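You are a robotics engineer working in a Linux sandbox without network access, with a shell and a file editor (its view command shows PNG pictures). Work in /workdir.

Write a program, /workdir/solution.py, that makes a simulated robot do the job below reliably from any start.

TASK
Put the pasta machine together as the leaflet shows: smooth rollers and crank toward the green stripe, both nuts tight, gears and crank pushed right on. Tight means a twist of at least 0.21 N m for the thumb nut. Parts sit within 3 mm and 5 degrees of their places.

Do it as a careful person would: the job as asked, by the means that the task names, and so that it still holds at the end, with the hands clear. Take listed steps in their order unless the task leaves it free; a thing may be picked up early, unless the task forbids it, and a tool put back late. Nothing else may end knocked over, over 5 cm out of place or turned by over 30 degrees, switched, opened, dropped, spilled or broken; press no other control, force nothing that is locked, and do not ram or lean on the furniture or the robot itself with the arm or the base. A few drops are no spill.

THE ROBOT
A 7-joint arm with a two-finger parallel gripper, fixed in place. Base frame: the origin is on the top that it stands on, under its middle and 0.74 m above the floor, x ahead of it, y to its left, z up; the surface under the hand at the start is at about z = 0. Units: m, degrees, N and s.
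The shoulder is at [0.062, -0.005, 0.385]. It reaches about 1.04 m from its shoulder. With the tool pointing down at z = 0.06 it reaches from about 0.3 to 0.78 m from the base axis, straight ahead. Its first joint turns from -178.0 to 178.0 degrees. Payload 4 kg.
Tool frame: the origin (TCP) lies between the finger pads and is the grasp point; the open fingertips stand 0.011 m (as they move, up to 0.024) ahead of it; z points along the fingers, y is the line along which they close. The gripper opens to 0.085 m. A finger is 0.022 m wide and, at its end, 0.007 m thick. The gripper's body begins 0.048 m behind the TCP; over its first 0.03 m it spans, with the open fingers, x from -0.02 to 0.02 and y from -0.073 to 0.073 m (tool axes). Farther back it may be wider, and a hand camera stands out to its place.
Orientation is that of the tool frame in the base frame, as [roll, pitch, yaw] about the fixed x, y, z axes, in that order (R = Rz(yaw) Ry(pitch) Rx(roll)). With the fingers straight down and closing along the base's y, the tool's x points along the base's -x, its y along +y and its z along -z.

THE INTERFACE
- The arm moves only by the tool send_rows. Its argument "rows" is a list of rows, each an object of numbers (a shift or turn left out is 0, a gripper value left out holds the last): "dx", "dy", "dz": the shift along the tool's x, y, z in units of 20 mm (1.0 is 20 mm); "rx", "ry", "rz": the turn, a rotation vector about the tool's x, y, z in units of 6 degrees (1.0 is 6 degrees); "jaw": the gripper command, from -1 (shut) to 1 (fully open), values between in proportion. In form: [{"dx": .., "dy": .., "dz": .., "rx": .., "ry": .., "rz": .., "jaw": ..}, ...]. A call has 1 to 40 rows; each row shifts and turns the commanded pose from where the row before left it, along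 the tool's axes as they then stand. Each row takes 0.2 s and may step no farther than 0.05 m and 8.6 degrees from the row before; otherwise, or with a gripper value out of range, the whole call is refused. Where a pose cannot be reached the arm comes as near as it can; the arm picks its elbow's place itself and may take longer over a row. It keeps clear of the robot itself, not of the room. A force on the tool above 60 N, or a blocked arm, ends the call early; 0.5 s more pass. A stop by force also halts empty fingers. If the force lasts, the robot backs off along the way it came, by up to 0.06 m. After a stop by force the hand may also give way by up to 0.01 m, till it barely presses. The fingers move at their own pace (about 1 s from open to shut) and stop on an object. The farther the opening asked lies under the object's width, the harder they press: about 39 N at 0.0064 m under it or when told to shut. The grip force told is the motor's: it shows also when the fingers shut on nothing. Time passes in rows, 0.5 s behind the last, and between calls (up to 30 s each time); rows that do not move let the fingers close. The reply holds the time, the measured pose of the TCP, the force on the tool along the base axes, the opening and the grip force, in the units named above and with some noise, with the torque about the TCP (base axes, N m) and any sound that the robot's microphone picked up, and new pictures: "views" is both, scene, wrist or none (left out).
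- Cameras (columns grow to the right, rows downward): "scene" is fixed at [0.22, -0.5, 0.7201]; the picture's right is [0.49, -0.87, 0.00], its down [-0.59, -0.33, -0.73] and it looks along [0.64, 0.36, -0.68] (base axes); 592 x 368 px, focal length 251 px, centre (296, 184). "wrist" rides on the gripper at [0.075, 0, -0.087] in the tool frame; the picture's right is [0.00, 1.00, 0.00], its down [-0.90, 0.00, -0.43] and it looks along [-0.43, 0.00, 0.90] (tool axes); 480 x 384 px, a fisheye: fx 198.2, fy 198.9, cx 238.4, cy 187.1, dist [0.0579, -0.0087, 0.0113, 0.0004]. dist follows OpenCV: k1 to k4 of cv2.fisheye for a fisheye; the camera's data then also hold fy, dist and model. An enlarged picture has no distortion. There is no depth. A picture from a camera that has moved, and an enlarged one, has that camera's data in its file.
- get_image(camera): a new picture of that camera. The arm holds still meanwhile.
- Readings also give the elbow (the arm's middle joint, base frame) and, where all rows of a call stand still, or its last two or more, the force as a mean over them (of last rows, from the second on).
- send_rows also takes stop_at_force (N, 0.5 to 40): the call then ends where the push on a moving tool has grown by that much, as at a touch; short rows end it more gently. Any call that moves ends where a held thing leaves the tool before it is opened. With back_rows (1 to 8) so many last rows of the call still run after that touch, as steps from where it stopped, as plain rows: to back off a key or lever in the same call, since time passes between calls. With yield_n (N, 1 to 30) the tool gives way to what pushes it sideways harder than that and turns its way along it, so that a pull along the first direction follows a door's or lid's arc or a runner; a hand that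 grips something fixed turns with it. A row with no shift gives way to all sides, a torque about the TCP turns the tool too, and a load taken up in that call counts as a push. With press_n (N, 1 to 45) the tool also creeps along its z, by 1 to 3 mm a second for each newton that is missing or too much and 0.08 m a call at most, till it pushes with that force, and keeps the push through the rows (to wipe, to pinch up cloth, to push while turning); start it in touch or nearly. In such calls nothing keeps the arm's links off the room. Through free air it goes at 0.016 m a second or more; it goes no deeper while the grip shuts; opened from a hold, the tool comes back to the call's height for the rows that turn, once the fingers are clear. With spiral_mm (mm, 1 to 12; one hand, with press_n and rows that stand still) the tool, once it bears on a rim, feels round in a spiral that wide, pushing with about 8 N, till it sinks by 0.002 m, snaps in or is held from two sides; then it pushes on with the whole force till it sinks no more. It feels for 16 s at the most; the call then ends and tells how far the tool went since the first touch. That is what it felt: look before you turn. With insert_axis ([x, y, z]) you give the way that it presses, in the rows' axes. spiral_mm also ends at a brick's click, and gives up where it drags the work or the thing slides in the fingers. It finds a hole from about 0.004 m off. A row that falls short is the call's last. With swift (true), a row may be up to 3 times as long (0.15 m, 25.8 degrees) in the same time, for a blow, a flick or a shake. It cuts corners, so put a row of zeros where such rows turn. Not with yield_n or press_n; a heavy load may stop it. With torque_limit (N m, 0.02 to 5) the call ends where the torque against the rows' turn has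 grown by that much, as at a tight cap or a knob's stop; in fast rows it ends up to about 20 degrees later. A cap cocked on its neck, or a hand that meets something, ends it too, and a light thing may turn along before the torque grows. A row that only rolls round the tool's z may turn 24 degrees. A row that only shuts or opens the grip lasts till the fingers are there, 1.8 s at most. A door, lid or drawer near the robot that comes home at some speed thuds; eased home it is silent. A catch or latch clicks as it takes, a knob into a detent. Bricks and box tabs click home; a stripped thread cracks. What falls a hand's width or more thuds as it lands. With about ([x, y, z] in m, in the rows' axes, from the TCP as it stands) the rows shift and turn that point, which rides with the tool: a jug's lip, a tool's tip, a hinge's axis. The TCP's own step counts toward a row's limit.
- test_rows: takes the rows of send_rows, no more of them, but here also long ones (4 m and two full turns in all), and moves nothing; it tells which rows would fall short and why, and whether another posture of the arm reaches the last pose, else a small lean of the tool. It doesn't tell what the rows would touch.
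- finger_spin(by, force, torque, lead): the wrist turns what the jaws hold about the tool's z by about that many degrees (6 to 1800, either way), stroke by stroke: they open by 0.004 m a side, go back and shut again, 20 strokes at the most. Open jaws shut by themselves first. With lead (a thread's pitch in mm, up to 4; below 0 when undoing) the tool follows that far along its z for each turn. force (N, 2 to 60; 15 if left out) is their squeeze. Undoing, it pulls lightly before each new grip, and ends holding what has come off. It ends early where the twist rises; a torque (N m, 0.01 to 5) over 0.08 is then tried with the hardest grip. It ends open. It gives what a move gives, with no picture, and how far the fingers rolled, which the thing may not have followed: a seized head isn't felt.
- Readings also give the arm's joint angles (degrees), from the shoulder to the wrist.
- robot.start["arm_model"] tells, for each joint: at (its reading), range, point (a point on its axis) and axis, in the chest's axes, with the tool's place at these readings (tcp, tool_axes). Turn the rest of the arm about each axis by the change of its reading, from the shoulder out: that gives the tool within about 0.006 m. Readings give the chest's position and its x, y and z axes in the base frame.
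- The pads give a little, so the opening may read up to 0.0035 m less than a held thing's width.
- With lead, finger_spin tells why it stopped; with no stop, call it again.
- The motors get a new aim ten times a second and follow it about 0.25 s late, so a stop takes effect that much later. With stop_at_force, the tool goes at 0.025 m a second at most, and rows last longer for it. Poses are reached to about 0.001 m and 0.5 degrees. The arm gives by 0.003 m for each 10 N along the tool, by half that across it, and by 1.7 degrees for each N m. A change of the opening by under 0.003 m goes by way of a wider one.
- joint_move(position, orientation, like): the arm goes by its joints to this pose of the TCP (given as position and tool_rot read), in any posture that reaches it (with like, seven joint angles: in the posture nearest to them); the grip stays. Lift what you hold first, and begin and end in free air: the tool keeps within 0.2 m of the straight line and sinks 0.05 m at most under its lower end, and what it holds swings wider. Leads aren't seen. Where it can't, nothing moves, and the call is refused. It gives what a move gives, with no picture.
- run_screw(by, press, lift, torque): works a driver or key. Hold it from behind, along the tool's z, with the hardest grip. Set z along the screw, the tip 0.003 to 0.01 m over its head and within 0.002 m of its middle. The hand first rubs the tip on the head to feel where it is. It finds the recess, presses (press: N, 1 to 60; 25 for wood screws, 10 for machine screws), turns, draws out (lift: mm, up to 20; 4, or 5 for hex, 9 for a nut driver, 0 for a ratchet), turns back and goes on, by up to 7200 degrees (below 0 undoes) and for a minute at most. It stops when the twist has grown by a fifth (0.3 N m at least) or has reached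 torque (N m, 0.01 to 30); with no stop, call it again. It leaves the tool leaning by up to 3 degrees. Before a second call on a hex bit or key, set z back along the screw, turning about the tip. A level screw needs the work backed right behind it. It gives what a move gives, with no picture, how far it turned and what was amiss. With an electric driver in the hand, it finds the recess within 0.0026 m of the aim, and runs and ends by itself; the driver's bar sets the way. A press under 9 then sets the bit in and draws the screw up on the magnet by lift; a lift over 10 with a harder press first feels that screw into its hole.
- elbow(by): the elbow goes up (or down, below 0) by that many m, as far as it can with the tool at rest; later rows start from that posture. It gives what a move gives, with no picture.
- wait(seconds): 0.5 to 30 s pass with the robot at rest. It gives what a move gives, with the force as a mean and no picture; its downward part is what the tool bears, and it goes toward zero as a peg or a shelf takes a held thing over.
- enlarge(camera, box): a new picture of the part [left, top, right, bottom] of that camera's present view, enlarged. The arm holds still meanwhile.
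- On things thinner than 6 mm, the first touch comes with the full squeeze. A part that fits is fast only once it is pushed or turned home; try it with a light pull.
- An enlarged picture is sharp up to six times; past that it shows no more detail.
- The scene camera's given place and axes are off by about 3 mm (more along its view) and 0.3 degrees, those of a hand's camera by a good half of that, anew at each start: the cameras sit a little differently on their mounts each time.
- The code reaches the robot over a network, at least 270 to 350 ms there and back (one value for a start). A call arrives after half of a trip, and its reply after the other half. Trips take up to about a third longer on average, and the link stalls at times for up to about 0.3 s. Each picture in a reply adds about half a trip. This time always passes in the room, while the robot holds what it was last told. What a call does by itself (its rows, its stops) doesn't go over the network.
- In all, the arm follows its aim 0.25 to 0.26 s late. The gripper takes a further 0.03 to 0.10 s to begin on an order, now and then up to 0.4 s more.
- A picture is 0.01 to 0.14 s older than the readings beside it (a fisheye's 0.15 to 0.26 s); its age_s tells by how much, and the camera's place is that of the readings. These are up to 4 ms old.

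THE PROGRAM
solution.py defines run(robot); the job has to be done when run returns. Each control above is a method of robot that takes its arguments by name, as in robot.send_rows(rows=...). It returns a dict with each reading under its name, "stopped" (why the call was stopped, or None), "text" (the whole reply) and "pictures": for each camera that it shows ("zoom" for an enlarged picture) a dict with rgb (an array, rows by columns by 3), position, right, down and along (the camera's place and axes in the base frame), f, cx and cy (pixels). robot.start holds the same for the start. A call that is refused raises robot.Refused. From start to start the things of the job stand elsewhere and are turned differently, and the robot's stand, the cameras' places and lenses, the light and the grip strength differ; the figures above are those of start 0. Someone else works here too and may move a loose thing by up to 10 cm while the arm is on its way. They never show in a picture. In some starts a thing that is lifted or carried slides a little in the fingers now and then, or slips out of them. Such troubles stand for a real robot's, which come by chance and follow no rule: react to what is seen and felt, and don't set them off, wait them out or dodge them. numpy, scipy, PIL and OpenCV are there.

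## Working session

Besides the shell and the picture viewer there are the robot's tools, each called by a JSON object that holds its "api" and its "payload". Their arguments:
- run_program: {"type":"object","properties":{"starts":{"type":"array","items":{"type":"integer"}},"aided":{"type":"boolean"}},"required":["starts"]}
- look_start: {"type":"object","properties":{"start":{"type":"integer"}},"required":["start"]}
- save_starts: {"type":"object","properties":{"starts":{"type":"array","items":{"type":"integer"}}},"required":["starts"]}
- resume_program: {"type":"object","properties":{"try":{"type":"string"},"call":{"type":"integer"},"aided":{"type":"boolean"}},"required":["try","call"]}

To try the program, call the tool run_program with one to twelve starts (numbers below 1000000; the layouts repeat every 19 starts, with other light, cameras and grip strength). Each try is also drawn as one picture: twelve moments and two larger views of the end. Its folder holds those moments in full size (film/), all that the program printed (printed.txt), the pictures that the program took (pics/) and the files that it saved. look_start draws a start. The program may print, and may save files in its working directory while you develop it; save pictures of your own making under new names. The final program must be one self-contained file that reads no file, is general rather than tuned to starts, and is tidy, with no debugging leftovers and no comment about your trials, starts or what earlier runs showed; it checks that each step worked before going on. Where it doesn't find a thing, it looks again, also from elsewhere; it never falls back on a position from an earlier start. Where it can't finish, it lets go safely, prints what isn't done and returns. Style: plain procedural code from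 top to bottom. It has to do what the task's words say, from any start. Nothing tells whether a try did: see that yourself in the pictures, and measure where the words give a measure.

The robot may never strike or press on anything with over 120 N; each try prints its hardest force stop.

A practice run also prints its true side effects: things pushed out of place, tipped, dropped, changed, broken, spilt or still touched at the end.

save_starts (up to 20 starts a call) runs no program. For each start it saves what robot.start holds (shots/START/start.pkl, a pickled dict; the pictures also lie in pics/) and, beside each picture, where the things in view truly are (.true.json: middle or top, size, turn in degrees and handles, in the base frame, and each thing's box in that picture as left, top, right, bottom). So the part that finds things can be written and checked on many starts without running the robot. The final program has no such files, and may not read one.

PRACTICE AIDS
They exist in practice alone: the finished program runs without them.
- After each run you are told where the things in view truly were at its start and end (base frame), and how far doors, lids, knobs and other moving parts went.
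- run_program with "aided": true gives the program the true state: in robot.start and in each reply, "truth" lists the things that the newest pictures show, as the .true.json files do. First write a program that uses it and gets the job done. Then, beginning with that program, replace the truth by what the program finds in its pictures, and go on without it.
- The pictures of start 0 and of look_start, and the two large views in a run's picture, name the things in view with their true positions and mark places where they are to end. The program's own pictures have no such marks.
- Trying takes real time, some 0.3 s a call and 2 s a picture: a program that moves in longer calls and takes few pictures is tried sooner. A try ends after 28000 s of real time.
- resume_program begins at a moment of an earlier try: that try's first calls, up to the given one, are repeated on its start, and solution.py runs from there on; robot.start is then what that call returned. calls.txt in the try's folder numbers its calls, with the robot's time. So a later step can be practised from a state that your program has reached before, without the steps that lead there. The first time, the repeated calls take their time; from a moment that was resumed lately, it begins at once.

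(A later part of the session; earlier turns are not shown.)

```bash
cd /workdir && cat src/a_geo.py src/b_shapes.py src/c_arm.py
```

```text
import cv2
import numpy as np
from scipy.spatial.transform import Rotation

X, Y, Z = np.eye(3)
MM = 0.001

# The robot, its last reading, the hand camera's correction and all that is known of the table.
S = {}


class Trouble(Exception):
    """A step did not work."""


# ---------------------------------------------------------------- poses (4 x 4 matrices)

def unit(v):
    return v / np.maximum(np.linalg.norm(v, axis=-1, keepdims=True), 1e-12)


def shift(x=0.0, y=0.0, z=0.0):
    T = np.eye(4)
    T[:3, 3] = x, y, z
    return T


def turn(axis, degrees):
    x, y, z = axis
    K = np.array([[0, -z, y], [z, 0, -x], [-y, x, 0]])
    a = np.radians(degrees)
    T = np.eye(4)
    T[:3, :3] += np.sin(a) * K + (1 - np.cos(a)) * K @ K
    return T


def pose(place, axes):
    T = shift(*place)
    T[:3, :3] = axes
    return T


def twist(v):
    return pose(v[:3], Rotation.from_rotvec(v[3:]).as_matrix())


def untwist(T):
    return np.r_[T[:3, 3], Rotation.from_matrix(T[:3, :3]).as_rotvec()]


def inv(T):
    return pose(-T[:3, :3].T @ T[:3, 3], T[:3, :3].T)


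def apply(T, points):
    return np.asarray(points) @ T[:3, :3].T + T[:3, 3]


def flat(x, y, yaw, z=0.0):
    return shift(x, y, z) @ turn(Z, yaw)


def heading(T):
    return np.degrees(np.arctan2(T[1, 0], T[0, 0]))


def apart(A, B):
    """Distance (m) and angle (degrees) between two poses."""
    d = untwist(inv(A) @ B)
    return np.linalg.norm(d[:3]), np.degrees(np.linalg.norm(d[3:]))


def across(axis):
    u = unit(np.cross(axis, Z if abs(axis[2]) < 0.9 else X))
    return u, np.cross(axis, u)


DOWN = turn(Y, 180)


# ---------------------------------------------------------------- shapes of the parts (written in mm)
# A shape has edges to look for (lines, rings, the sides of rods), convex solids that hide them
# and boxes that the hand keeps clear of. A part lies on its z = 0.

def new_shape():
    return {"lines": [], "rings": [], "rods": [], "solids": [], "boxes": []}


def add_lines(shape, corners, closed=True):
    corners = np.array(corners, float) * MM
    for i in range(len(corners) - (0 if closed else 1)):
        shape["lines"].append((corners[i], corners[(i + 1) % len(corners)]))


def add_ring(shape, middle, axis, radius):
    shape["rings"].append((np.array(middle) * MM, axis, radius * MM))


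def add_prism(shape, profile, x):
    for end in x:
        add_lines(shape, [(end, y, z) for y, z in profile])
    for y, z in profile:
        add_lines(shape, [(x[0], y, z), (x[1], y, z)], False)


def box(x, y, z):
    return np.sort(np.array([x, y, z], float), axis=1).T * MM


def box_solid(corners):
    return np.vstack([np.eye(3), -np.eye(3)]), np.r_[corners[1], -corners[0]]


def add_block(shape, x, y, z, edges=True):
    shape["boxes"].append(box(x, y, z))
    shape["solids"].append(box_solid(box(x, y, z)))
    if edges:
        add_prism(shape, [(y[0], z[0]), (y[1], z[0]), (y[1], z[1]), (y[0], z[1])], x)


def add_rod(shape, a, b, radius, rims=(True, True)):
    axis = unit(np.array(b, float) - a)
    for end, rim in zip((a, b), rims):
        if rim:
            add_ring(shape, end, axis, radius)
    a, b, radius = np.array(a) * MM, np.array(b) * MM, radius * MM
    shape["rods"].append((a, b, radius))
    u, v = across(axis)
    angles = np.arange(12) * np.pi / 6
    normals = np.outer(np.cos(angles), u) + np.outer(np.sin(angles), v)
    shape["solids"].append((np.vstack([normals, axis, -axis]), np.r_[normals @ a + 0.966 * radius, axis @ b, -axis @ a]))
    width = radius * (1 - np.abs(axis))
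    shape["boxes"].append(np.array([np.minimum(a, b) - width, np.maximum(a, b) + width]))


def base_shape():
    shape = new_shape()
    add_block(shape, (-107, 107), (-74.7, 74.7), (0, 10), False)
    add_lines(shape, [(-107, -74.7, 10), (107, -74.7, 10), (107, 74.7, 10), (-107, 74.7, 10)])
    for side in (-1, 1):
        add_lines(shape, [(60 * side, -62.5, 10.2), (60 * side, -73, 10.2)], False)
        add_rod(shape, (80 * side, 0, 10), (80 * side, 0, 168.8), 4, (False, False))
        add_ring(shape, (80 * side, 0, 169.8), Z, 3)
    return shape


def frame_shape():
    shape = new_shape()
    profile = [(-62, 5), (-62, 124)]
    for y in (-47, -22, 22, 47):
        profile += [(y - 6.8, 124), (y - 4.55, 119), (y - 4.55, 101), (y + 4.55, 101), (y + 4.55, 119), (y + 6.8, 124)]
    add_prism(shape, profile + [(62, 124), (62, 5)], (-8, 8))
    add_ring(shape, (0, 0, 124), Z, 4.55)
    add_block(shape, (-14, 14), (-62, 62), (0, 4))
    add_block(shape, (-8, 8), (-62, 62), (0, 101), False)
    for y in ((-62, -51.6), (-42.4, -26.6), (-17.4, 17.4), (26.6, 42.4), (51.6, 62)):
        add_block(shape, (-8, 8), y, (101, 124), False)
    return shape


def chute_shape():
    shape = new_shape()
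    add_prism(shape, [(-55, 0), (-55, 4), (-6, 42), (-6, 62), (6, 62), (6, 42), (55, 4), (55, 0)], (-64, 64))
    add_block(shape, (-64, 64), (-6, 6), (0, 62), False)
    slope = unit(np.array([0, 38, 49]))
    depth = slope @ [0, 55, 4]
    shape["solids"].append((np.array([slope, slope * [1, -1, 1], X, -X, -Z]), np.array([depth, depth, 64, 64, 0]) * MM))
    shape["boxes"] += [box((-64, 64), (-y, y), (0, z)) for y, z in ((55, 17), (38, 30), (22, 42))]
    return shape


def roller_shape():
    shape = new_shape()
    add_rod(shape, (-71, 0, 12), (71, 0, 12), 12)
    for side in (-1, 1):
        add_rod(shape, (71 * side, 0, 12), (108 * side, 0, 12), 4, (False, True))
    return shape


def bar_shape():
    shape = new_shape()
    add_block(shape, (-8, 8), (-62, 62), (13.5, 22.5))
    add_ring(shape, (0, 0, 22.5), Z, 4.85)
    for y in (-47, -22, 22, 47):
        add_block(shape, (-8, 8), (y - 3.8, y + 3.8), (0, 13.5))
    return shape


def tie_shape():
    shape = new_shape()
    add_block(shape, (-94, 94), (-9, 9), (0, 10))
    for side in (-1, 1):
        add_ring(shape, (80 * side, 0, 10), Z, 4.8)
    return shape


def disc_shape(radius, bore):
    shape = new_shape()
    add_rod(shape, (0, 0, 0), (0, 0, 14), radius)
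    add_ring(shape, (0, 0, 0), Z, bore)
    add_ring(shape, (0, 0, 14), Z, bore)
    return shape


def crank_shape():
    shape = new_shape()
    add_rod(shape, (0, 0, 10), (28, 0, 10), 10)
    add_block(shape, (23, 28), (8, 78), (3.5, 16.5))
    add_rod(shape, (28, 70, 10), (78, 70, 10), 10)
    return shape


def leaflet_shape():
    shape = new_shape()
    add_lines(shape, [(-210, 60, 110), (-210, 0, 2), (210, 0, 2), (210, 60, 110)], False)
    shape["boxes"] += [box((-213, 213), (0.52 * z - 5, 230), (z, z + 36)) for z in range(0, 288, 36)]
    return shape


SHAPES = {"base": base_shape(), "frame": frame_shape(), "chute": chute_shape(), "smooth": roller_shape(),
          "grooved": roller_shape(), "bar": bar_shape(), "tie": tie_shape(), "nut": disc_shape(13.7, 4.3),
          "gear": disc_shape(11.8, 4.1), "crank": crank_shape(), "leaflet": leaflet_shape()}


def fingertip(gap):
    """How far the fingertips stand ahead of the tool's origin."""
    return 0.011 + 0.057 * (np.sqrt(1 - ((gap / 2 - 0.0053) / 0.057) ** 2) - 0.76)


def finger_boxes(gap):
    tip, half = fingertip(gap) / MM, gap / 2 / MM
    boxes = []
    for side in (-1, 1):
        boxes += [box((-11, 11), (side * half, side * (half + 7)), (tip - 38, tip)),
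                  box((-8, 8), (side * half, side * (half + 14)), (tip - 40, tip - 6)),
                  box((-15, 15), (side * half, side * (half + 31)), (tip - 62, tip - 38)),
                  box((-20, 20), (side * min(half, 15), side * min(half + 42, 75)), (-52, tip - 60))]
    return boxes


def hand_boxes(gap):
    wide = min(58 + gap / 3 / MM, 75)
    return finger_boxes(gap) + [box((-20, 20), (-wide, wide), (-98, -48)), box((-40, 40), (-44, 44), (-150, -96)),
                                box((-57, -33), (-35, 35), (-123, -83)), box((62, 99), (-15, 15), (-118, -81)),
                                box((30, 88), (-47, 47), (-200, -128)), box((-48, 48), (-48, 48), (-360, -150))]


def placed(T, boxes):
    """Boxes as middles, axes and half sizes in the base frame."""
    boxes = np.array(boxes)
    return apply(T, boxes.mean(1)), np.tile(T[:3, :3].T, (len(boxes), 1, 1)), (boxes[:, 1] - boxes[:, 0]) / 2


def joined(groups):
    return tuple(np.concatenate(items) for items in zip(*groups))


def clearance(first, second):
    """The least gap between two sets of placed boxes (by separating axes); below 0 they overlap."""
    reach = np.linalg.norm(first[2], axis=1)[:, None] + np.linalg.norm(second[2], axis=1)
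    i, j = np.nonzero(np.linalg.norm(first[0][:, None] - second[0], axis=2) < reach + 0.04)
    if not len(i):
        return 0.04
    a, b = first[1][i], second[1][j]
    mixed = np.cross(a[:, :, None], b[:, None]).reshape(-1, 9, 3)
    axes = np.concatenate([a, b, unit(mixed + 1e-9 * a[:, :1])], axis=1)
    gaps = np.abs(np.einsum("nkd,nd->nk", axes, first[0][i] - second[0][j]))
    gaps -= np.einsum("nke,ne->nk", np.abs(axes @ a.transpose(0, 2, 1)), first[2][i])
    gaps -= np.einsum("nke,ne->nk", np.abs(axes @ b.transpose(0, 2, 1)), second[2][j])
    return min(gaps.max(1).min(), 0.04)


# ---------------------------------------------------------------- the arm

SHOULDER = np.array([0.06, 0.0, 0.385])
UPPER_ARM, FOREARM, HAND = 0.4208, 0.3143, 0.3096
JOINT_LOW = np.array([-115, -15, -170, 16, -120, 10, -163])
JOINT_HIGH = np.array([86, 120, 170, 139, 120, 110, 163])
CAMERA = pose([0.075, 0, -0.087], [[0, -0.9021, -0.4315], [1, 0, 0], [0, -0.4315, 0.9021]])


def joints_for(T, slack=0):
    """Elbow-up joint angles for a tool pose, or None where it is out of easy reach."""
    w = T[:3, 3] - HAND * T[:3, 2] - SHOULDER
    d = np.linalg.norm(w)
    if not 0.2 < d < UPPER_ARM + FOREARM:
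        return None
    j1 = np.degrees(np.arctan2(w[1], w[0]))
    j2 = 90 - np.degrees(np.arcsin(w[2] / d) + np.arccos((UPPER_ARM**2 + d * d - FOREARM**2) / (2 * UPPER_ARM * d)))
    j4 = 180 - np.degrees(np.arccos((UPPER_ARM**2 + FOREARM**2 - d * d) / (2 * UPPER_ARM * FOREARM)))
    W = (turn(Z, j1) @ turn(Y, j2 + j4))[:3, :3].T @ T[:3, :3]
    j5 = -np.degrees(np.arctan2(W[1, 2], W[0, 2]))
    j6 = np.degrees(np.arccos(np.clip(W[2, 2], -1, 1)))
    j7 = np.degrees(np.arctan2(W[2, 1], W[2, 0]))
    q = np.array([j1, j2, 0, j4, j5, j6, j7])
    return q if np.all((q > JOINT_LOW - slack) & (q < JOINT_HIGH + slack)) else None


def tool_at(q):
    T = shift(*SHOULDER) @ turn(Z, q[0]) @ turn(Y, q[1]) @ shift(z=UPPER_ARM) @ turn(Z, -q[2])
    T = T @ turn(Y, q[3]) @ shift(z=FOREARM) @ turn(Z, -q[4]) @ turn(Y, q[5])
    return T @ turn(Z, 180 - q[6]) @ shift(z=HAND)


def note(reply):
    """Keep the readings of a reply."""
    S["reply"] = reply
    S["tool"] = pose(reply["position"], Rotation.from_euler("xyz", reply["tool_rot"], degrees=True).as_matrix())
    S["gap"] = reply["finger_gap"]
    S["force"] = np.array(reply["contact_force"])
    S["joints"] = np.array(reply["joint angles"])
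    trace(reply)
    return reply


def rows_between(A, B, step, swing):
    distance, angle = apart(A, B)
    n = int(max(1, np.ceil(distance / step), np.ceil(angle / swing)))
    d = untwist(inv(A) @ B)
    rows = []
    for i in range(n):
        move = Rotation.from_rotvec(-d[3:] * i / n).apply(d[:3]) / n / 0.02
        spin = np.degrees(d[3:]) / n / 6
        rows.append(dict(zip(("dx", "dy", "dz", "rx", "ry", "rz"), np.r_[move, spin].tolist())))
    return rows


def send(rows, **options):
    for i in range(0, len(rows), 40):
        reply = note(S["robot"].send_rows(rows=rows[i:i + 40], **options))
        if reply["stopped"]:
            break
    return reply["stopped"]


def follow(poses, step=0.04, swing=8.0, rest=0, **options):
    """Go through the poses in straight lines; returns why the arm stopped early, if it did."""
    rows = []
    for A, B in zip([S["tool"]] + poses[:-1], poses):
        rows += rows_between(A, B, step, swing)
    return send(rows + [{"dz": 0.0}] * rest, **options)


def set_gap(gap):
    return send([{"jaw": float(np.clip(gap / 0.0425 - 1, -1, 1))}])
```

```bash
cd /workdir && cat src/d_travel.py src/e_see.py src/f_machine.py
```

```text
# ---------------------------------------------------------------- moving among the things

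TABLE = box((-1500, 1500), (-1500, 1500), (-100, 0))
STAND = [box((-92, 122), (-132, 227), (0, 102)), box((8, 112), (-52, 52), (0, 450)), box((-100, -10), (125, 215), (0, 1200))]


def obstacles(without=None, floor=0.0):
    """All that the hand keeps clear of; loose things count as a little larger than they are."""
    groups = [placed(shift(z=floor), [TABLE]), placed(np.eye(4), STAND)]
    for part in S["parts"]:
        if part is not S["held"] and part is not without:
            middles, axes, halves = placed(part["pose"], SHAPES[part["kind"]]["boxes"])
            groups.append((middles, axes, halves + (0 if part["fitted"] else 0.002)))
    return joined(groups)


def tallest_loose():
    loose = [part for part in S["parts"] if not part["fitted"] and part is not S["held"] and part["kind"] != "leaflet"]
    return max([corners_of(SHAPES[part["kind"]], part["pose"])[:, 2].max() for part in loose] + [0.0])


def moving_boxes(T, gap, with_load=True):
    groups = [placed(T, hand_boxes(gap))]
    q = joints_for(T, 30)
    if q is not None:
        elbow = shift(*SHOULDER) @ turn(Z, q[0]) @ turn(Y, q[1]) @ shift(z=UPPER_ARM) @ turn(Y, q[3])
        groups.append(placed(elbow, [box((-48, 48), (-60, 60), (0, 314))]))
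    if with_load and S["held"]:
        groups.append(placed(T @ S["grip"], SHAPES[S["held"]["kind"]]["boxes"]))
    return joined(groups)


def lifted(T, height):
    """The pose raised, and drawn in toward the shoulder where the arm would be too short."""
    T = shift(z=height) @ T
    w = T[:3, 3] - HAND * T[:3, 2] - SHOULDER
    out = np.hypot(w[0], w[1])
    excess = out - np.sqrt(max(0.722**2 - w[2] ** 2, 0.01))
    return shift(*(-w[:2] / out * excess)) @ T if height > 0 and excess > 0 else T


def route(A, B, gap):
    """Poses from A to B, along the joints' own way and as low as is safely clear of everything."""
    qa, qb = joints_for(A, 5), joints_for(B, 5)
    if qa is None or qb is None:
        return None
    far = np.linalg.norm(A[:2, 3] - B[:2, 3]) > 0.05
    world = obstacles(floor=tallest_loose() * far)
    n = int(np.clip(max(np.abs(qa - qb).max() / 7, apart(A, B)[0] / 0.025), 2, 60))
    level = [tool_at(qa + (qb - qa) * k / n) for k in range(n + 1)]
    ends = min(clearance(moving_boxes(T, gap), obstacles()) for T in (A, B))
    best = None
    for rise in np.arange(0, 0.36, 0.025):
        top = min(A[2, 3], B[2, 3]) + rise
        path = [lifted(T, max(top - T[2, 3], 0)) for T in level]
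        if any(joints_for(T, 5) is None for T in path):
            continue
        room = min(clearance(moving_boxes(T, gap), world) for T in path)
        if best is None or room > best[0] + 0.002:
            best = room, path
        if room >= 0.022 or (room >= ends - 0.001 > 0.004 and not far):
            break
    if best is None or best[0] < min(0.008, ends - 0.001):
        return None
    return [T for T in best[1] if apart(T, A)[0] + apart(T, A)[1] > 1e-4] + [B]


def swing_to(T):
    """Go to a pose by the joints, in the elbow-up posture; both ends must be well clear."""
    angles = Rotation.from_matrix(T[:3, :3]).as_euler("xyz", degrees=True)
    try:
        note(S["robot"].joint_move(position=T[:3, 3].tolist(), orientation=angles.tolist(), like=joints_for(T, 8).tolist()))
    except S["robot"].Refused as refusal:
        log("refused", refusal)
        return False
    return True


def tidy_elbow():
    """Bring the elbow back up over the arm where it has wandered aside."""
    q = joints_for(S["tool"], 5)
    if q is not None and np.abs(q - S["joints"]).max() > 25:
        note(S["robot"].elbow(by=0.3))


def travel(T):
    """Go to a pose over everything that is in the way."""
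    for attempt in range(3):
        tidy_elbow()
        path = route(S["tool"], T, max(S["gap"], 0.012))
        if path is None:
            raise Trouble("no clear way for the hand")
        stopped = follow(path, step=0.035, swing=7.5, rest=1)
        if stopped:
            raise Trouble("the hand was stopped on its way: " + stopped)
        distance, angle = apart(S["tool"], T)
        if distance < 0.004 and angle < 2:
            return
    raise Trouble("the hand did not get there")


def settle(T):
    """Work off the error that is left after a move, where it is more than the joints' play."""
    for attempt in range(2):
        distance, angle = apart(S["tool"], T)
        if distance < 0.0008 and angle < 0.6:
            return
        follow([S["tool"] @ twist(untwist(inv(S["tool"]) @ T) * 0.7)], rest=1)


# ---------------------------------------------------------------- pictures, and fitting shapes to their edges

def view_of(picture):
    axes = Rotation.from_matrix(np.stack([picture["right"], picture["down"], picture["along"]], 1)).as_matrix()
    tones = cv2.GaussianBlur(np.sqrt(picture["rgb"].astype(np.float32) + 4) * 10, (0, 0), 0.7)
    return {"told": pose(picture["position"], axes), "f": np.array([picture["f"], picture.get("fy", picture["f"])]),
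            "middle": np.array([picture["cx"], picture["cy"]]) - 0.5, "dist": picture.get("dist"),
            "rgb": picture["rgb"], "tones": tones, "gap": S["gap"]}


def hues_only(view):
    """The view with brightness left out, so that glints and shadows make no edges."""
    logs = np.log(cv2.GaussianBlur(view["rgb"].astype(np.float32), (0, 0), 1.0) + 10)
    return dict(view, tones=150 * (logs - logs.mean(2, keepdims=True)))


def camera_of(view):
    return view["told"] @ twist(S["mount"])


def tool_of(view):
    return view["told"] @ inv(CAMERA)


def project(view, points):
    """Pixels of points given in the camera's own axes."""
    if view["dist"] is None:
        return view["f"] * points[..., :2] / np.maximum(points[..., 2:], 1e-3) + view["middle"]
    off = np.linalg.norm(points[..., :2], axis=-1, keepdims=True) + 1e-9
    angle = np.arctan2(off, points[..., 2:])
    bent = angle * (1 + sum(k * angle ** (2 * i + 2) for i, k in enumerate(view["dist"])))
    return view["f"] * points[..., :2] * bent / off + view["middle"]


def inside(view, pixels, border=3):
    height, width = view["rgb"].shape[:2]
    return np.all((pixels > border) & (pixels < np.array([width, height]) - 1 - border), axis=-1)


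def sample(image, pixels):
    pixels = pixels.astype(np.float32)
    return cv2.remap(image, pixels[..., 0], pixels[..., 1], cv2.INTER_LINEAR, borderMode=cv2.BORDER_REPLICATE)


def photograph(points, name="zoom"):
    """An enlarged picture from the hand's camera that takes in the given points."""
    pixels = project(S["lens"], apply(inv(S["tool"] @ CAMERA), points))
    low, high = np.clip(pixels.min(0), 20, [400, 320]), np.clip(pixels.max(0), 60, [460, 364])
    middle, half = (low + high) / 2, np.maximum((high - low) / 2 + 4, [38, 30])
    frame = np.clip(np.r_[middle - half, middle + half], 0, [480, 384, 480, 384])
    picture = S["robot"].enlarge(camera="wrist", box=[int(v) for v in frame])["pictures"]["zoom"]
    keep(name, picture)
    return view_of(picture)


def corners_of(shape, T, margin=0.0):
    boxes = np.array(shape["boxes"]) + np.array([[-margin], [margin]])
    pick = np.indices((2, 2, 2)).reshape(3, -1).T
    return apply(T, boxes[:, pick, np.arange(3)].reshape(-1, 3))


def outline(shape, eye, step):
    """Points along a shape's edges as seen from the eye, and the edges' directions there."""
    lines = list(shape["lines"])
    for a, b, radius in shape["rods"]:
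        axis = unit(b - a)
        out = eye - a - axis * ((eye - a) @ axis)
        sine = radius / max(np.linalg.norm(out), radius * 1.01)
        for side in (-1, 1):
            offset = radius * (unit(out) * sine + side * np.cross(axis, unit(out)) * np.sqrt(1 - sine**2))
            lines.append((a + offset, b + offset))
    points, directions = [], []
    for a, b in lines:
        n = max(1, int(np.linalg.norm(b - a) / step))
        points.append(a + np.outer((np.arange(n) + 0.5) / n, b - a))
        directions.append(np.tile(unit(b - a), (n, 1)))
    for middle, axis, radius in shape["rings"]:
        u, v = across(axis)
        angles = np.linspace(0, 2 * np.pi, max(24, int(9 * radius / step)), endpoint=False)
        points.append(middle + radius * (np.outer(np.cos(angles), u) + np.outer(np.sin(angles), v)))
        directions.append(np.outer(-np.sin(angles), u) + np.outer(np.cos(angles), v))
    return np.vstack(points), np.vstack(directions)


def hidden(points, eye, solids, shrink=0.0003):
    result = np.zeros(len(points), bool)
    for normals, offsets in solids:
        rate = (eye - points) @ normals.T
        t = (offsets - shrink - points @ normals.T) / np.where(np.abs(rate) < 1e-12, 1e-12, rate)
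        enter, leave = np.where(rate < 0, t, 0).max(1), np.where(rate >= 0, t, 1).min(1)
        result |= np.maximum(enter, 0) < np.minimum(leave, 1)
    return result


def behind_hand(view, points):
    to_tool = inv(tool_of(view))
    solids = [box_solid(b) for b in finger_boxes(view["gap"]) + [box((-20, 20), (-70, 70), (-90, -48))]]
    return hidden(apply(to_tool, points), apply(to_tool, camera_of(view)[:3, 3]), solids, -0.001)


def visible_edges(shape, T, view, others=(), step=0.002):
    """The points of a shape's edges that a view shows, in the shape's axes, with their directions."""
    eye = camera_of(view)[:3, 3]
    points, directions = outline(shape, apply(inv(T), eye), step)
    world = apply(T, points)
    seen = inside(view, project(view, apply(inv(camera_of(view)), world)))
    seen &= ~hidden(points, apply(inv(T), eye), shape["solids"]) & ~behind_hand(view, world)
    for other in others:
        back = inv(other["pose"])
        seen &= ~hidden(apply(back, world), apply(back, eye), SHAPES[other["kind"]]["solids"])
    return points[seen], directions[seen]


def pixels_and_normals(view, T, points, directions):
    to_camera = inv(camera_of(view)) @ T
    pixels = project(view, apply(to_camera, points))
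    along = unit(project(view, apply(to_camera, points + directions * 1e-4)) - pixels)
    return pixels, along[:, ::-1] * [1, -1]


def nearest_edges(view, pixels, normals, reach):
    """For each pixel, how far along its normal the likeliest edge lies, and how strong that is."""
    steps = np.arange(-np.ceil(reach) - 1.5, np.ceil(reach) + 1.6, 0.5)
    line = pixels[:, None] + steps[:, None] * normals[:, None]
    along = normals[:, None, ::-1] * [1, -1]
    profile = sum(sample(view["tones"], line + k * along) for k in (-1.5, 0, 1.5)) / 3
    slope = np.linalg.norm(profile[:, 2:] - profile[:, :-2], axis=2)
    before, here, after, steps = slope[:, :-2], slope[:, 1:-1], slope[:, 2:], steps[2:-2]
    score = np.where((here >= before) & (here >= after), np.sqrt(here) * np.exp(-(steps / reach) ** 2), 0)
    at = np.arange(len(score)), score.argmax(1)
    bend = np.minimum(before[at] - 2 * here[at] + after[at], -1e-6)
    return steps[at[1]] + 0.25 * np.clip((before[at] - after[at]) / bend, -1, 1), np.where(score[at] > 0, here[at], 0)


ON_TABLE = np.eye(6)[[0, 1, 5]]


def fit(shape, T, views, free=ON_TABLE, others=(), reaches=(8, 5, 3, 2, 2), calibrate=False):
    """Move a shape along the free twists till its edges lie on those in the views.

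    Returns the pose and the share of its edges that were found.
    """
    spread = np.where(np.abs(free[:, :3]).max(1) > 0.5, 0.01, 0.15)
    if calibrate:
        spread = np.r_[spread, [0.0015] * 3, [0.003] * 3]
    gone = np.r_[np.zeros(len(free)), S["mount"] if calibrate else []]
    share = 0.0
    for reach in reaches:
        slopes, misses, strengths = [], [], []
        for view in views:
            points, directions = visible_edges(shape, T, view, others)
            if len(points) < 4:
                continue
            pixels, normals = pixels_and_normals(view, T, points, directions)
            miss, strength = nearest_edges(view, pixels, normals, reach)
            to_camera = inv(camera_of(view)) @ T
            moved = [to_camera @ twist(way * 1e-5) for way in free]
            if calibrate:
                moved += [twist(-way * 1e-5) @ to_camera for way in np.eye(6)]
            slopes.append(np.stack([((project(view, apply(M, points)) - pixels) * normals).sum(1) / 1e-5 for M in moved], 1))
            misses.append(miss)
            strengths.append(strength)
        if not slopes:
            return T, 0.0
        J, miss, strength = np.vstack(slopes), np.concatenate(misses), np.concatenate(strengths)
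        x = np.zeros(len(spread))
        for _ in range(6):
            weight = np.clip((strength - 2) / 8, 0, 1) / (1 + ((miss - J @ x) / (reach / 4)) ** 2) / (reach / 2) ** 2
            x = np.linalg.solve(J.T @ (J * weight[:, None]) + np.diag(spread**-2.0), J.T @ (weight * miss) - gone / spread**2)
        gone = gone + x
        T = T @ twist(x[:len(free)] @ free)
        if calibrate:
            S["mount"] = gone[-6:]
        share = np.mean((np.abs(miss - J @ x) < 1.3) & (strength > 4))
    return T, share


def look_from(target, distance, lowest=0.0, heading_near=None, slant=25):
    """A clear, reachable tool pose whose camera looks down on the target, best one first."""
    world = obstacles()
    toward_robot = np.degrees(np.arctan2(SHOULDER[1] - target[1], SHOULDER[0] - target[0]))
    now = joints_for(S["tool"], 12)
    options = []
    for lean in (0, 12, -12, 24, -24, 36):
        outward = turn(Z, toward_robot) @ turn(Y, lean) @ turn(Z, -toward_robot)
        for back in sorted({0, lean / 2, lean}, key=abs):
            if abs(back) > slant:
                continue
            eye = target + apply(turn(Z, toward_robot) @ turn(Y, back), Z * distance)
            for yaw in range(0, 360, 15):
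                T = outward @ turn(Z, yaw) @ DOWN
                T[:3, 3] = eye - T[:3, :3] @ CAMERA[:3, 3]
                sight = unit(apply(inv(T @ CAMERA), target))
                q = joints_for(T)
                if q is None or T[2, 3] < lowest or abs(sight[0]) > 0.35 or not -0.5 < sight[1] < -0.15:
                    continue
                if heading_near is None:
                    swing = abs(q[6] - (0 if now is None else now[6])) / 12
                else:
                    swing = abs((heading(T) - heading_near + 180) % 360 - 180) / 2
                options.append((abs(lean) / 2 + abs(back) + swing, T))
    for cost, T in sorted(options, key=lambda option: option[0]):
        if clearance(moving_boxes(T, S["gap"]), world) > 0.022:
            return T
    return None


# ---------------------------------------------------------------- finding the machine's base

def green_stripes(view, camera):
    """Poses that the base would have for each green strip in a view, the likeliest first."""
    x, y = np.meshgrid(np.arange(0.15, 0.95, 0.002), np.arange(-0.65, 0.65, 0.002))
    points = apply(inv(camera), np.stack([x, y, np.full_like(x, 0.01)], -1))
    pixels = project(view, points)
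    top = sample(view["rgb"], pixels).astype(np.float32) + 8
    seen = inside(view, pixels) & (points[..., 2] > 0.1)
    green = np.log(top[..., 1] / np.maximum(top[..., 0], top[..., 2])) * seen
    mask = cv2.morphologyEx((green > 0.08).astype(np.uint8), cv2.MORPH_CLOSE, np.ones((15, 15), np.uint8))
    count, labels = cv2.connectedComponents(mask)
    found = []
    for label in range(1, count):
        spots = np.c_[x[labels == label], y[labels == label]]
        if len(spots) < 40:
            continue
        sizes, axes = np.linalg.eigh(np.cov(spots.T))
        width, length = np.sqrt(12 * np.abs(sizes))
        if width > 0.035 or not 0.07 < length < 0.16:
            continue
        sides = []
        for flip in (0, 180):
            T = flat(*spots.mean(0), np.degrees(np.arctan2(axes[1, 1], axes[0, 1])) + flip) @ shift(y=0.068)
            plate = apply(T, [(a, b, 0.01) for a in np.linspace(-0.06, 0.06, 7) for b in np.linspace(-0.04, 0.04, 7)])
            sides.append((np.median(sample(view["rgb"], project(view, apply(inv(camera), plate))[None])[..., 0]), flip, T))
        found.append((abs(length - 0.12), min(sides)[2]))
    return [T for error, T in sorted(found, key=lambda item: item[0])]


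def slide_to_edges(shape, T, views, ranges, free=ON_TABLE, others=(), blur=2.0):
    """Try a grid of small moves and return the pose whose edges lie on the most contrast."""
    grid = np.stack(np.meshgrid(*ranges, indexing="ij"), -1).reshape(-1, len(ranges))
    ways = grid @ free
    spins = Rotation.from_rotvec(ways[:, 3:]).as_matrix()
    score = np.zeros(len(grid))
    for view in views:
        points, directions = visible_edges(shape, T, view, others, 0.003)
        if len(points) < 4:
            continue
        every = max(1, len(points) // 200)
        points, directions = points[::every], directions[::every]
        normals = pixels_and_normals(view, T, points, directions)[1]
        moved = np.einsum("gij,nj->gni", spins, points) + ways[:, None, :3]
        pixels = project(view, apply(inv(camera_of(view)) @ T, moved))
        doubled = np.stack([normals[:, 0] ** 2 - normals[:, 1] ** 2, 2 * normals[:, 0] * normals[:, 1]], 1)
        score += (sample(cv2.GaussianBlur(edge_field(view["tones"]), (0, 0), blur), pixels) * doubled).sum(2).mean(1)
    return T @ twist(ways[score.argmax()])


def edge_field(tones):
    """Each pixel's edge as a vector at twice the angle of its normal; strong edges all count alike."""
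    gx, gy = cv2.Sobel(tones, cv2.CV_32F, 1, 0) / 8, cv2.Sobel(tones, cv2.CV_32F, 0, 1) / 8
    xx, yy, xy = (gx * gx).sum(2), (gy * gy).sum(2), (gx * gy).sum(2)
    return np.stack([xx - yy, 2 * xy], -1) / (xx + yy + 25)[..., None]


def span(half, step):
    return np.arange(-round(half / step), round(half / step) + 1) * step


def find_base():
    """Find the base by its stripe, then fit it and the camera's mounting to views from all round."""
    shape = SHAPES["base"]
    follow([lifted(S["tool"], max(0.41 - S["tool"][2, 3], 0))])
    for spot in ((0.5, 0), (0.45, 0.3), (0.45, -0.3), (0.65, 0)):
        T = look_from(np.r_[spot, 0], 0.48, 0.38)
        if T is None or not swing_to(T):
            continue
        wide = S["robot"].get_image(camera="wrist")["pictures"]["wrist"]
        keep("wide", wide)
        guesses = green_stripes(view_of(wide), camera_of(view_of(wide)))
        scene = view_of(S["robot"].start["pictures"]["scene"])
        for guess in (guesses[:2] + green_stripes(scene, scene["told"])[:1]):
            T = look_from(guess[:3, 3], 0.44, 0.33)
            if T is None:
                continue
            travel(T)
            view = photograph(corners_of(shape, guess, 0.03), "base")
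            guess = (green_stripes(view, camera_of(view)) + [guess])[0]
            view = hues_only(view)
            guess = slide_to_edges(shape, guess, [view], (span(0.012, 0.002), span(0.008, 0.002), span(0.07, 0.014)))
            guess, share = fit(shape, guess, [view])
            log("base guess", fmt(guess), share)
            if share > 0.35:
                return guess
    raise Trouble("the base with its green stripe was not found")


def calibrate(guess):
    shape = SHAPES["base"]
    views = []
    azimuth = np.degrees(np.arctan2(guess[1, 3], guess[0, 3] - SHOULDER[0]))
    for swing in (-135, -45, 45, 135) if S["joints"][6] < 0 else (135, 45, -45, -135):
        travel(flat(*guess[:2, 3], azimuth + swing - 180, 0.24) @ DOWN @ shift(x=-0.03))
        send([{"dz": 0.0}] * 2)
        views.append(photograph(apply(guess, [(x, y, 0.01) for x in (-0.11, 0.11) for y in (-0.08, 0.08)]), "cal"))
        for side in (-1, 1):
            views.append(photograph(apply(guess, [(0.08 * side, 0, 0.16)]), "caltip"))
    T, share = fit(shape, guess, [hues_only(view) for view in views[::3]], reaches=(12, 8, 5, 3), calibrate=True)
    T, share = fit(shape, T, views, reaches=(4, 3, 2.5, 2, 2), calibrate=True)
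    log("cal", fmt(T), share, S["mount"][:3] * 1000, np.degrees(S["mount"][3:]))
    return T
```

```bash
cd /workdir && cat src/g_survey.py src/h_plan.py
```

```text
# ---------------------------------------------------------------- finding the loose parts
# The pictures are spread out on a level plane and searched for each part's colour and outline.

CELL = 0.002
COUNTS = {"frame": 2, "chute": 1, "smooth": 2, "grooved": 2, "bar": 2, "tie": 1, "nut": 2, "gear": 4, "crank": 1,
          "leaflet": 1}
# For each kind: the level to look at, its patches (colour, x range, y range or colour, radius), the yaws to try.
LOOKS = {"frame": (120, [("red", (-9, 9), (-62, 62))], range(0, 180, 5)),
         "chute": (4, [("grey", (-64, 64), (-55, 55))], range(0, 180, 5)),
         "smooth": (12, [("metal", (-71, 71), (-12, 12)), ("metal", (-108, 108), (-4, 4))], range(0, 180, 3)),
         "grooved": (12, [("metal", (-108, 108), (-4, 4)), ("brass", (-71, 71), (-12, 12))], range(0, 180, 3)),
         "bar": (20, [("dark", (-8, 8), (-62, 62))], range(0, 180, 5)),
         "tie": (12, [("metal", (-94, 94), (-9, 9))], range(0, 180, 3)),
         "nut": (12, [("brass", 14), ("hole", 4)], [0]),
         "gear": (12, [("ivory", 11), ("hole", 4)], [0]),
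         "crank": (12, [("metal", (0, 28), (-10, 10)), ("metal", (23, 28), (10, 78)), ("any", (28, 78), (60, 80))],
                   range(0, 360, 6)),
         "leaflet": (4, [("metal", (-210, 210), (0, 40))], range(-20, 21, 2))}


def open_sight(view):
    """Where a view is not taken up by the hand, the robot's stand or the machine."""
    camera = camera_of(view)
    columns, rows = np.meshgrid(np.arange(0, view["rgb"].shape[1], 4) + 1.5, np.arange(0, view["rgb"].shape[0], 4) + 1.5)
    rays = np.dstack([(np.dstack([columns, rows]) - view["middle"]) / view["f"], np.ones_like(rows)]).reshape(-1, 3)
    far = apply(camera, 1.5 * unit(rays))
    blocked = behind_hand(view, far) | hidden(far, camera[:3, 3], [box_solid(b) for b in STAND], -0.002)
    for part in S["parts"]:
        if part["fitted"]:
            back = inv(part["pose"])
            blocked |= hidden(apply(back, far), apply(back, camera[:3, 3]), SHAPES[part["kind"]]["solids"], -0.003)
    return cv2.resize(1 - blocked.reshape(rows.shape).astype(np.float32), view["rgb"].shape[1::-1]) > 0.99


def spread_out(views, sights, window, height):
    """The views as one picture of a level plane in the machine's axes, and where that was seen."""
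    x, y = np.meshgrid(np.arange(*window[0], CELL), np.arange(*window[1], CELL))
    points = apply(S["machine"], np.dstack([x, y, np.full_like(x, height)]))
    total, weights = np.zeros(x.shape + (3,)), np.zeros(x.shape)
    for view, sight in zip(views, sights):
        local = apply(inv(camera_of(view)), points)
        pixels = project(view, local)
        rim = cv2.distanceTransform(np.pad(sight[1:-1, 1:-1], 1).astype(np.uint8), cv2.DIST_L2, 3)
        steep = (camera_of(view)[2, 3] - height) / np.linalg.norm(local, axis=2)
        weight = np.clip(sample(rim, pixels) / 15, 0, 1) ** 2 * (local[..., 2] > 0.05) * steep**40
        total += weight[..., None] * sample(cv2.GaussianBlur(view["rgb"], (0, 0), 0.7), pixels)
        weights += weight
    return (total / (weights[..., None] + 1e-30)).astype(np.float32), weights > 1e-14


def ramp(value, low, high):
    return np.clip((value - low) / (high - low), 0, 1)


def colours(plan, seen):
    """How well each spot fits each colour, judged against the wood round it."""
    r, g, b = np.moveaxis(np.log(plan + 6), 2, 0)
    tints = np.dstack([r - g, g - b, g])
    warm = seen & (r - b > 0.2) & (r - g < 0.45)
    if "wood" not in S:
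        S["wood"] = np.median(tints[warm], axis=0)
    off = np.abs(tints - S["wood"])
    wood = (seen & (off[..., 0] < 0.09) & (off[..., 1] < 0.13)).astype(np.float32)
    share = cv2.blur(wood, (45, 45))[..., None]
    tints = tints - (cv2.blur(tints * wood[..., None], (45, 45)) + 0.01 * S["wood"]) / (share + 0.01)
    redder, yellower, lighter = np.moveaxis(tints * seen[..., None], 2, 0)
    red, grey = ramp(redder, 0.3, 0.6), ramp(-redder - yellower, 0.1, 0.3)
    dark = grey * ramp(-lighter, 0.35, 0.75)
    hole = ramp(cv2.blur(g, (9, 9)) - g, 0.05, 0.3)
    return {"red": red, "grey": grey, "dark": dark, "metal": grey - 0.6 * dark, "hole": hole, "any": np.ones_like(g),
            "brass": ramp(yellower, 0.15, 0.4) * ramp(yellower - redder, 0, 0.2),
            "ivory": ramp(-redder, 0.04, 0.12) * ramp(lighter, -0.35, -0.05)}


def layers_of(views, window):
    """For each level, the colours and the edges in a window of the table."""
    layers = {"corner": np.array(window)[:, 0]}
    sights = [open_sight(view) for view in views]
    for level in (4, 12, 20, 120):
        plan, seen = spread_out(views, sights, window, level * MM)
        edges = edge_field(np.sqrt(plan + 4) * 10) * cv2.erode(seen * 1.0, np.ones((5, 5)))[..., None]
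        layers[level] = dict(colours(plan, seen), straight=edges[..., 0], slanted=edges[..., 1], seen=seen)
    layers[120]["red"] *= layers[12]["red"]
    return layers


def stencils(patches, yaw, cell):
    """Weights for each colour (for it inside its patches, against it round the part) and for the outline."""
    half = int((max(np.hypot(np.abs(p[1]).max(), np.abs(p[-1]).max()) for p in patches) + 12) / cell)
    steps = np.arange(-half, half + 1) * cell
    x, y, _ = np.moveaxis(np.dstack(np.meshgrid(steps, steps, [0])) @ turn(Z, yaw)[:3, :3], 2, 0)
    inner, beyond = {}, np.full(x.shape, 1e3)
    for colour, *size in patches:
        if len(size) == 1:
            out = np.hypot(x, y) - size[0]
        else:
            out = np.maximum(np.maximum(size[0][0] - x, x - size[0][1]), np.maximum(size[1][0] - y, y - size[1][1]))
        inner = {name: np.minimum(weight, ramp(out, -1, 1)) for name, weight in inner.items()}
        inner[colour] = np.maximum(inner.get(colour, 0), ramp(-out, -1, 1))
        beyond = np.minimum(beyond, out)
    rim = ramp(beyond, 1, 3) * ramp(-beyond, -11, -9)
    named = [name for name in inner if name != "any"]
    shares = np.sqrt([inner[name].sum() for name in named])
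    tints = {name: share / shares.sum() * (inner[name] / inner[name].sum() - (name != "hole") * rim / rim.sum())
             for name, share in zip(named, shares)}
    gy, gx = np.gradient(ramp(beyond, -cell / 2, cell / 2))
    length = (gx * gx + gy * gy).sum()
    return tints, {"straight": (gx * gx - gy * gy) / length, "slanted": 2 * gx * gy / length}


def likeness(layers, kind, yaws):
    """For each spot of the window, how much it looks like the kind at its best yaw; that yaw; the spots' spacing."""
    level, patches, every_yaw = LOOKS[kind]
    coarse = len(every_yaw) > 1
    images = {name: (cv2.pyrDown(image) if coarse else cv2.GaussianBlur(image, (0, 0), 0.6))
              for name, image in ((name, image.astype(np.float32)) for name, image in layers[level].items())}
    best, best_yaw = np.zeros(images["seen"].shape), np.zeros(images["seen"].shape)
    for yaw in yaws:
        tint, edge = (sum(cv2.filter2D(images[name], -1, weights.astype(np.float32), borderType=cv2.BORDER_CONSTANT)
                          for name, weights in group.items())
                      for group in stencils(patches, yaw, CELL / MM * (1 + coarse)))
        score = np.sqrt(np.clip(tint, 0, 1) * np.clip(edge + 0.15, 0, 1))
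        best_yaw[score > best] = yaw
        best = np.maximum(best, score)
    return best, best_yaw, CELL * (1 + coarse)


def candidates(layers, kind):
    """The likeliest places of a kind in the window, as (score, kind, pose)."""
    best, best_yaw, cell = likeness(layers, kind, LOOKS[kind][2])
    found = []
    while best.max() > 0.3 and len(found) < 60:
        row, column = np.unravel_index(best.argmax(), best.shape)
        T = flat(*(layers["corner"] + cell * np.array([column, row])), best_yaw[row, column])
        found.append((best[row, column], kind, S["machine"] @ T))
        cv2.circle(best, (int(column), int(row)), int(0.02 / cell), 0, -1)
    return found


def footprint(kind, T):
    """A part's boxes pressed flat on the table, to tell whether two things would be in one place."""
    boxes = np.array(SHAPES[kind]["boxes"][:1 if kind == "leaflet" else None])
    boxes[:, :, 2] = 0, 0.02
    return placed(T, boxes)


def choose(found, wanted, present):
    """The best of the candidates that are wanted and lie where nothing else does."""
    taken = [footprint(part["kind"], part["pose"]) for part in present]
    chosen = []
    for score, kind, T in sorted(found, key=lambda item: (item[1] != "leaflet", -item[0])):
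        if sum(part["kind"] == kind for part in chosen) < wanted.get(kind, 0):
            if clearance(footprint(kind, T), joined(taken)) > -0.004:
                chosen.append({"kind": kind, "pose": T, "score": score, "fitted": False})
                taken.append(footprint(kind, T))
    return chosen


def middle_of(part):
    corners = corners_of(SHAPES[part["kind"]], part["pose"])
    return (corners.min(0) + corners.max(0)) / 2


def others_than(part):
    near = [other for other in S["parts"] if np.linalg.norm(other["pose"][:2, 3] - part["pose"][:2, 3]) < 0.25]
    return [other for other in near if other is not part and other is not S["held"]]


def refine(part, views, rough=True):
    """Fit a part on the table to the views; returns the share of its edges that they show."""
    shape, others = SHAPES[part["kind"]], others_than(part)
    free = ON_TABLE[:2] if part["kind"] in ("nut", "gear") else ON_TABLE
    starts = [part["pose"]] + [part["pose"] @ turn(Z, 90)] * (rough and part["kind"] == "chute")
    if rough and len(free) == 3:
        reach = 0.012 if part["kind"] == "chute" else 0.006
        starts = [slide_to_edges(shape, T, views, (span(reach, 0.002), span(reach, 0.002), span(0.06, 0.015)), free, others, 1.5)
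                  for T in starts]
    fits = [fit(shape, T, views, free, others, (4, 3, 2, 2) if rough else (8, 5, 3, 2, 2)) for T in starts]
    part["pose"], share = max(fits, key=lambda result: result[1])
    return share


def views_of(part, views):
    """The two views that look most steeply down on a part."""
    middle = middle_of(part)
    showing = [view for view in views if inside(view, project(view, apply(inv(camera_of(view)), middle)), 10)]
    return sorted(showing, key=lambda view: unit(middle - camera_of(view)[:3, 3])[2])[:2]


def look_at_table(spot, half, height=0.44, name="survey"):
    """A picture from above of the table round a spot, or None where the hand cannot get over it."""
    out = spot[:2] - SHOULDER[:2]
    for nearest in (0.32, 0.4):
        for swing in (0, -15, 15):
            aim = SHOULDER * [1, 1, 0] + apply(turn(Z, swing), np.r_[unit(out), 0]) * max(np.linalg.norm(out), nearest)
            T = look_from(aim, height, height - 0.12)
            if T is not None:
                travel(T)
                around = np.arange(12) * np.pi / 6
                return photograph(spot + half * np.c_[np.cos(around), np.sin(around), 0 * around], name)
    return None


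def take_stock(views):
    """Replace the list of loose things by what the views show."""
    fitted = [part for part in S["parts"] if part["fitted"]]
    wanted = {kind: count - sum(part["kind"] == kind for part in fitted) for kind, count in COUNTS.items()}
    layers = layers_of(views, ((-0.62, 0.62), (-0.3, 0.34)))
    loose = choose([item for kind in wanted if wanted[kind] for item in candidates(layers, kind)], wanted, fitted)
    S["parts"] = fitted + loose
    for part in loose:
        if part["kind"] != "leaflet":
            refine(part, views_of(part, views))


def survey(offset=0.0):
    """Look over the whole table and list what lies on it."""
    set_gap(0.085)
    spots = [(x, -0.15) for x in (-0.39, -0.13, 0.13, 0.39)] + [(x, 0.13) for x in (0.39, 0.13, -0.13, -0.39)]
    views = [look_at_table(apply(S["machine"], (x + offset, y + offset / 2, 0)), 0.2) for x, y in spots]
    take_stock([view for view in views if view is not None])


def still_there(layers, part):
    """Whether the colours and edges round a part's last known place show it there; true where that is out of sight."""
    T = inv(S["machine"]) @ part["pose"]
    corners = apply(inv(S["machine"]), corners_of(SHAPES[part["kind"]], part["pose"]))[:, :2]
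    columns, rows = np.round((corners - layers["corner"]) / CELL).astype(int).T
    seen = layers[12]["seen"]
    if min(columns.min(), rows.min()) < 0 or columns.max() >= seen.shape[1] or rows.max() >= seen.shape[0]:
        return True
    if seen[rows, columns].mean() < 0.9:
        return True
    score, _, cell = likeness(layers, part["kind"], [heading(T)])
    column, row = np.round((T[:2, 3] - layers["corner"]) / cell).astype(int)
    log("   still", part["kind"], "%.2f" % score[max(row - 1, 0):row + 2, max(column - 1, 0):column + 2].max())
    return score[max(row - 1, 0):row + 2, max(column - 1, 0):column + 2].max() > 0.33


def look_again(part):
    """Look down on a part and its neighbours and follow any that were moved; returns the view, or None if one is lost."""
    middle = middle_of(part) * [1, 1, 0]
    view = look_at_table(middle, 0.19, 0.38, "again")
    if view is None:
        return None
    x, y, _ = apply(inv(S["machine"]), middle)
    layers = layers_of([view], ((x - 0.22, x + 0.22), (y - 0.22, y + 0.22)))
    near = [other for other in S["parts"] if not other["fitted"] and other["kind"] != "leaflet"
            and np.linalg.norm(middle_of(other)[:2] - middle[:2]) < 0.15]
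    for other in near:
        in_the_open = not any(hidden(apply(inv(o["pose"]), [middle_of(other)]), apply(inv(o["pose"]), camera_of(view)[:3, 3]),
                                     SHAPES[o["kind"]]["solids"], -0.012)[0] for o in others_than(other))
        if (other is part or in_the_open) and not still_there(layers, other):
            found = choose(candidates(layers, other["kind"]), {other["kind"]: 1}, [o for o in S["parts"] if o is not other])
            log("   moved", other["kind"], [(f["score"], fmt(f["pose"])) for f in found])
            if not found or found[0]["score"] < 0.42:
                return None
            other["pose"] = found[0]["pose"]
            refine(other, [view])
    return view


# ---------------------------------------------------------------- choosing how to hold a part
# A grasp is the tool's pose in the part's axes.

WIDTHS = {"frame": 0.016, "chute": 0.012, "smooth": 0.024, "grooved": 0.024, "bar": 0.016, "tie": 0.018, "nut": 0.028,
          "gear": 0.024, "crank": 0.02}
TILTS = (0, 10, -10, 20, -20, 30, -30, 40, -40, 50, -50)
BACK, OPEN = 0.06, 0.008
PAD = np.stack(np.meshgrid(span(0.011, 0.001), [0], np.arange(-0.03, 0.0005, 0.001)), -1).reshape(-1, 3)


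def pinch(kind, x, yaw, tilt, low, high, lean=0):
    """A grasp on two flat sides, with the pads bearing between two heights (mm) round x."""
    G = turn(Z, yaw) @ turn(X, lean) @ DOWN @ turn(Y, tilt)
    pad = apply(G, PAD)
    rise = low * MM - pad[:, 2].min() + abs(G[2, 1]) * ((WIDTHS[kind] + OPEN) / 2 + 0.007)
    bearing = pad[pad[:, 2] + rise <= max(high * MM, pad[:, 2].min() + rise)].mean(0)
    return shift(x * MM - bearing[0], -bearing[1], rise) @ G @ shift(z=-fingertip(WIDTHS[kind]))


def clasp(kind, x, yaw, tilt, lean, past):
    """A grasp on something round that lies along x, with the fingertips so many mm past its axis."""
    G = shift(x * MM, 0, WIDTHS[kind] / 2) @ turn(X, lean) @ turn(Z, yaw) @ DOWN @ turn(Y, tilt)
    return G @ shift(z=past * MM - fingertip(WIDTHS[kind]))


def grasps(kind):
    """The ways to hold a part that lies as it was laid out, each with a cost."""
    ways = []
    for tilt in TILTS:
        for yaw in (0, 180):
            if kind == "frame":
                ways += [(abs(tilt) + low - 100, pinch(kind, 0, yaw + 90, tilt, low, 124)) for low in (100, 108)]
            elif kind == "bar":
                ways.append((abs(tilt), pinch(kind, 0, yaw + 90, tilt, 14.8, 22.5)))
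            elif kind == "tie":
                ways.append((abs(tilt), pinch(kind, 0, yaw, tilt, 1.6, 10)))
            elif kind == "chute":
                ways += [(abs(tilt) + abs(x), pinch(kind, x, yaw, tilt, 47, 62)) for x in (0, -12, 12, -24, 24)]
            elif kind == "crank":
                ways += [(abs(tilt) + abs(lean), clasp(kind, 9.5, yaw, tilt, lean, past)) for lean in (0, -10, 10) for past in (5,)]
            elif kind in ("smooth", "grooved"):
                ways += [(abs(tilt) + abs(lean) + 7 - past, clasp(kind, 0, yaw, tilt, lean, past))
                         for lean in (0, -9, 9) for past in (6, 4)]
            else:
                ways += [(abs(tilt), pinch(kind, 0, yaw + more, tilt, 1.6, 14)) for more in range(0, 180, 20)]
    return ways


def leaning_grasps(kind):
    """Ways to hold a flat part by its edges, leaning away from what stands by it; good for shifting it only."""
    sides = {"tie": (0, 1.3, 10), "bar": (90, 10, 22.5), "frame": (90, 100, 124), "chute": (0, 47, 62)}
    if kind not in sides:
        return []
    turned, low, high = sides[kind]
    return [(40 + 3 * abs(lean) + abs(tilt), pinch(kind, 0, yaw + turned, tilt, low, high, lean))
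            for lean in (6, -6, 11, -11) for tilt in TILTS[:7] for yaw in (0, 180)]


def room_for(poses, gap, world):
    """The least clearance of the empty hand at the poses, or -1 where the arm cannot take one of them."""
    if any(joints_for(T) is None for T in poses):
        return -1
    room = 0.04
    for T in poses:
        room = min(room, clearance(moving_boxes(T, gap, False), world))
        if room < 0.001:
            break
    return room


def room_to_pick(kind, place, G, world):
    T = place @ G
    own = placed(place, SHAPES[kind]["boxes"])
    way_in = [T, T @ shift(z=-0.015), T @ shift(z=-0.035), T @ shift(z=-BACK), shift(z=0.03) @ T]
    room = room_for(way_in, WIDTHS[kind] + OPEN, world)
    if room < 0.001 or kind not in ("crank", "chute"):
        return room
    return min(room, clearance(placed(T, hand_boxes(WIDTHS[kind] + OPEN)), own))


def room_to_put(kind, goal, G, world):
    T = goal["pose"] @ G
    way_in = [shift(*(goal["entry"] * k)) @ T for k in (0, 0.15, 0.5, 1)] + [T @ shift(z=-0.02), T @ shift(z=-0.04)]
    return room_for(way_in, WIDTHS[kind] + 0.006, world)


def best_way(kind, place, ways, goals, world):
    """The cheapest grasp and goal with room at both ends, as (grasp, goal), or None."""
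    pairs = sorted(((cost + goal["cost"], i, j) for i, (cost, G) in enumerate(ways) for j, goal in enumerate(goals)))
    at_pick, best = {}, None
    for cost, i, j in pairs:
        if best is not None and cost >= best[0]:
            break
        if i not in at_pick:
            at_pick[i] = room_to_pick(kind, place, ways[i][1], world)
        if at_pick[i] < 0.001:
            continue
        room = room_to_put(kind, goals[j], ways[i][1], world)
        if room >= 0.001:
            wrists = [abs(joints_for(T @ ways[i][1])[6]) for T in (place, goals[j]["pose"])]
            cost += max(0.003 - min(room, at_pick[i]), 0) * 2000 + max(max(wrists) - 130, 0) / 8
            if best is None or cost < best[0]:
                best = cost, ways[i][1], goals[j]
    return None if best is None else best[1:]


def goal_at(x, y, z, turned, entry, cost=0.0):
    """A place on the machine (mm, its axes) and the way back out of it, from where the part is brought in."""
    return {"pose": S["machine"] @ shift(x * MM, y * MM, z * MM) @ turned, "cost": cost,
            "entry": S["machine"][:3, :3] @ np.array(entry) * MM}


def free_spots(part, world, lying=np.eye(4), count=4):
    """Goals on the open table, within easy reach, where a part can be set down to be taken anew."""
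    world = tuple(item[1:] for item in world)
    radius = np.linalg.norm(corners_of(SHAPES[part["kind"]], lying)[:, :2], axis=1).max()
    patch = [box((-1, 1), (-1, 1), (0, 150)) + np.array([[-1, -1, 0], [1, 1, 0]]) * (radius + 0.02)]
    spots = []
    for x in span(0.44, 0.02):
        for y in span(0.2, 0.02):
            spot = apply(S["machine"], (x, y, 0))
            out = np.linalg.norm(spot[:2] - SHOULDER[:2])
            if 0.35 < out < 0.64 and y - radius > -0.235:
                room = max(clearance(placed(flat(*spot[:2], heading(S["machine"]) + yaw), patch), world) for yaw in (0, 45))
                spots.append((abs(out - 0.48) / 8 - room + np.linalg.norm(spot - part["pose"][:3, 3]) / 50, spot))
    chosen = []
    for cost, spot in sorted(spots, key=lambda item: item[0]):
        if len(chosen) < count and all(np.linalg.norm(spot - other) > 0.05 for other in chosen):
            chosen.append(spot)
    goals = [{"pose": flat(*spot[:2], yaw) @ lying, "entry": Z * 0.03, "cost": 4.0 * i}
             for i, spot in enumerate(chosen) for yaw in range(0, 360, 30)]
    return [goal for goal in goals if clearance(placed(goal["pose"], SHAPES[part["kind"]]["boxes"]), world) > 0.015]


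def can_pick(kind, place, world):
    return any(room_to_pick(kind, place, G, world) >= 0.001 for cost, G in sorted(grasps(kind), key=lambda way: way[0]))
```

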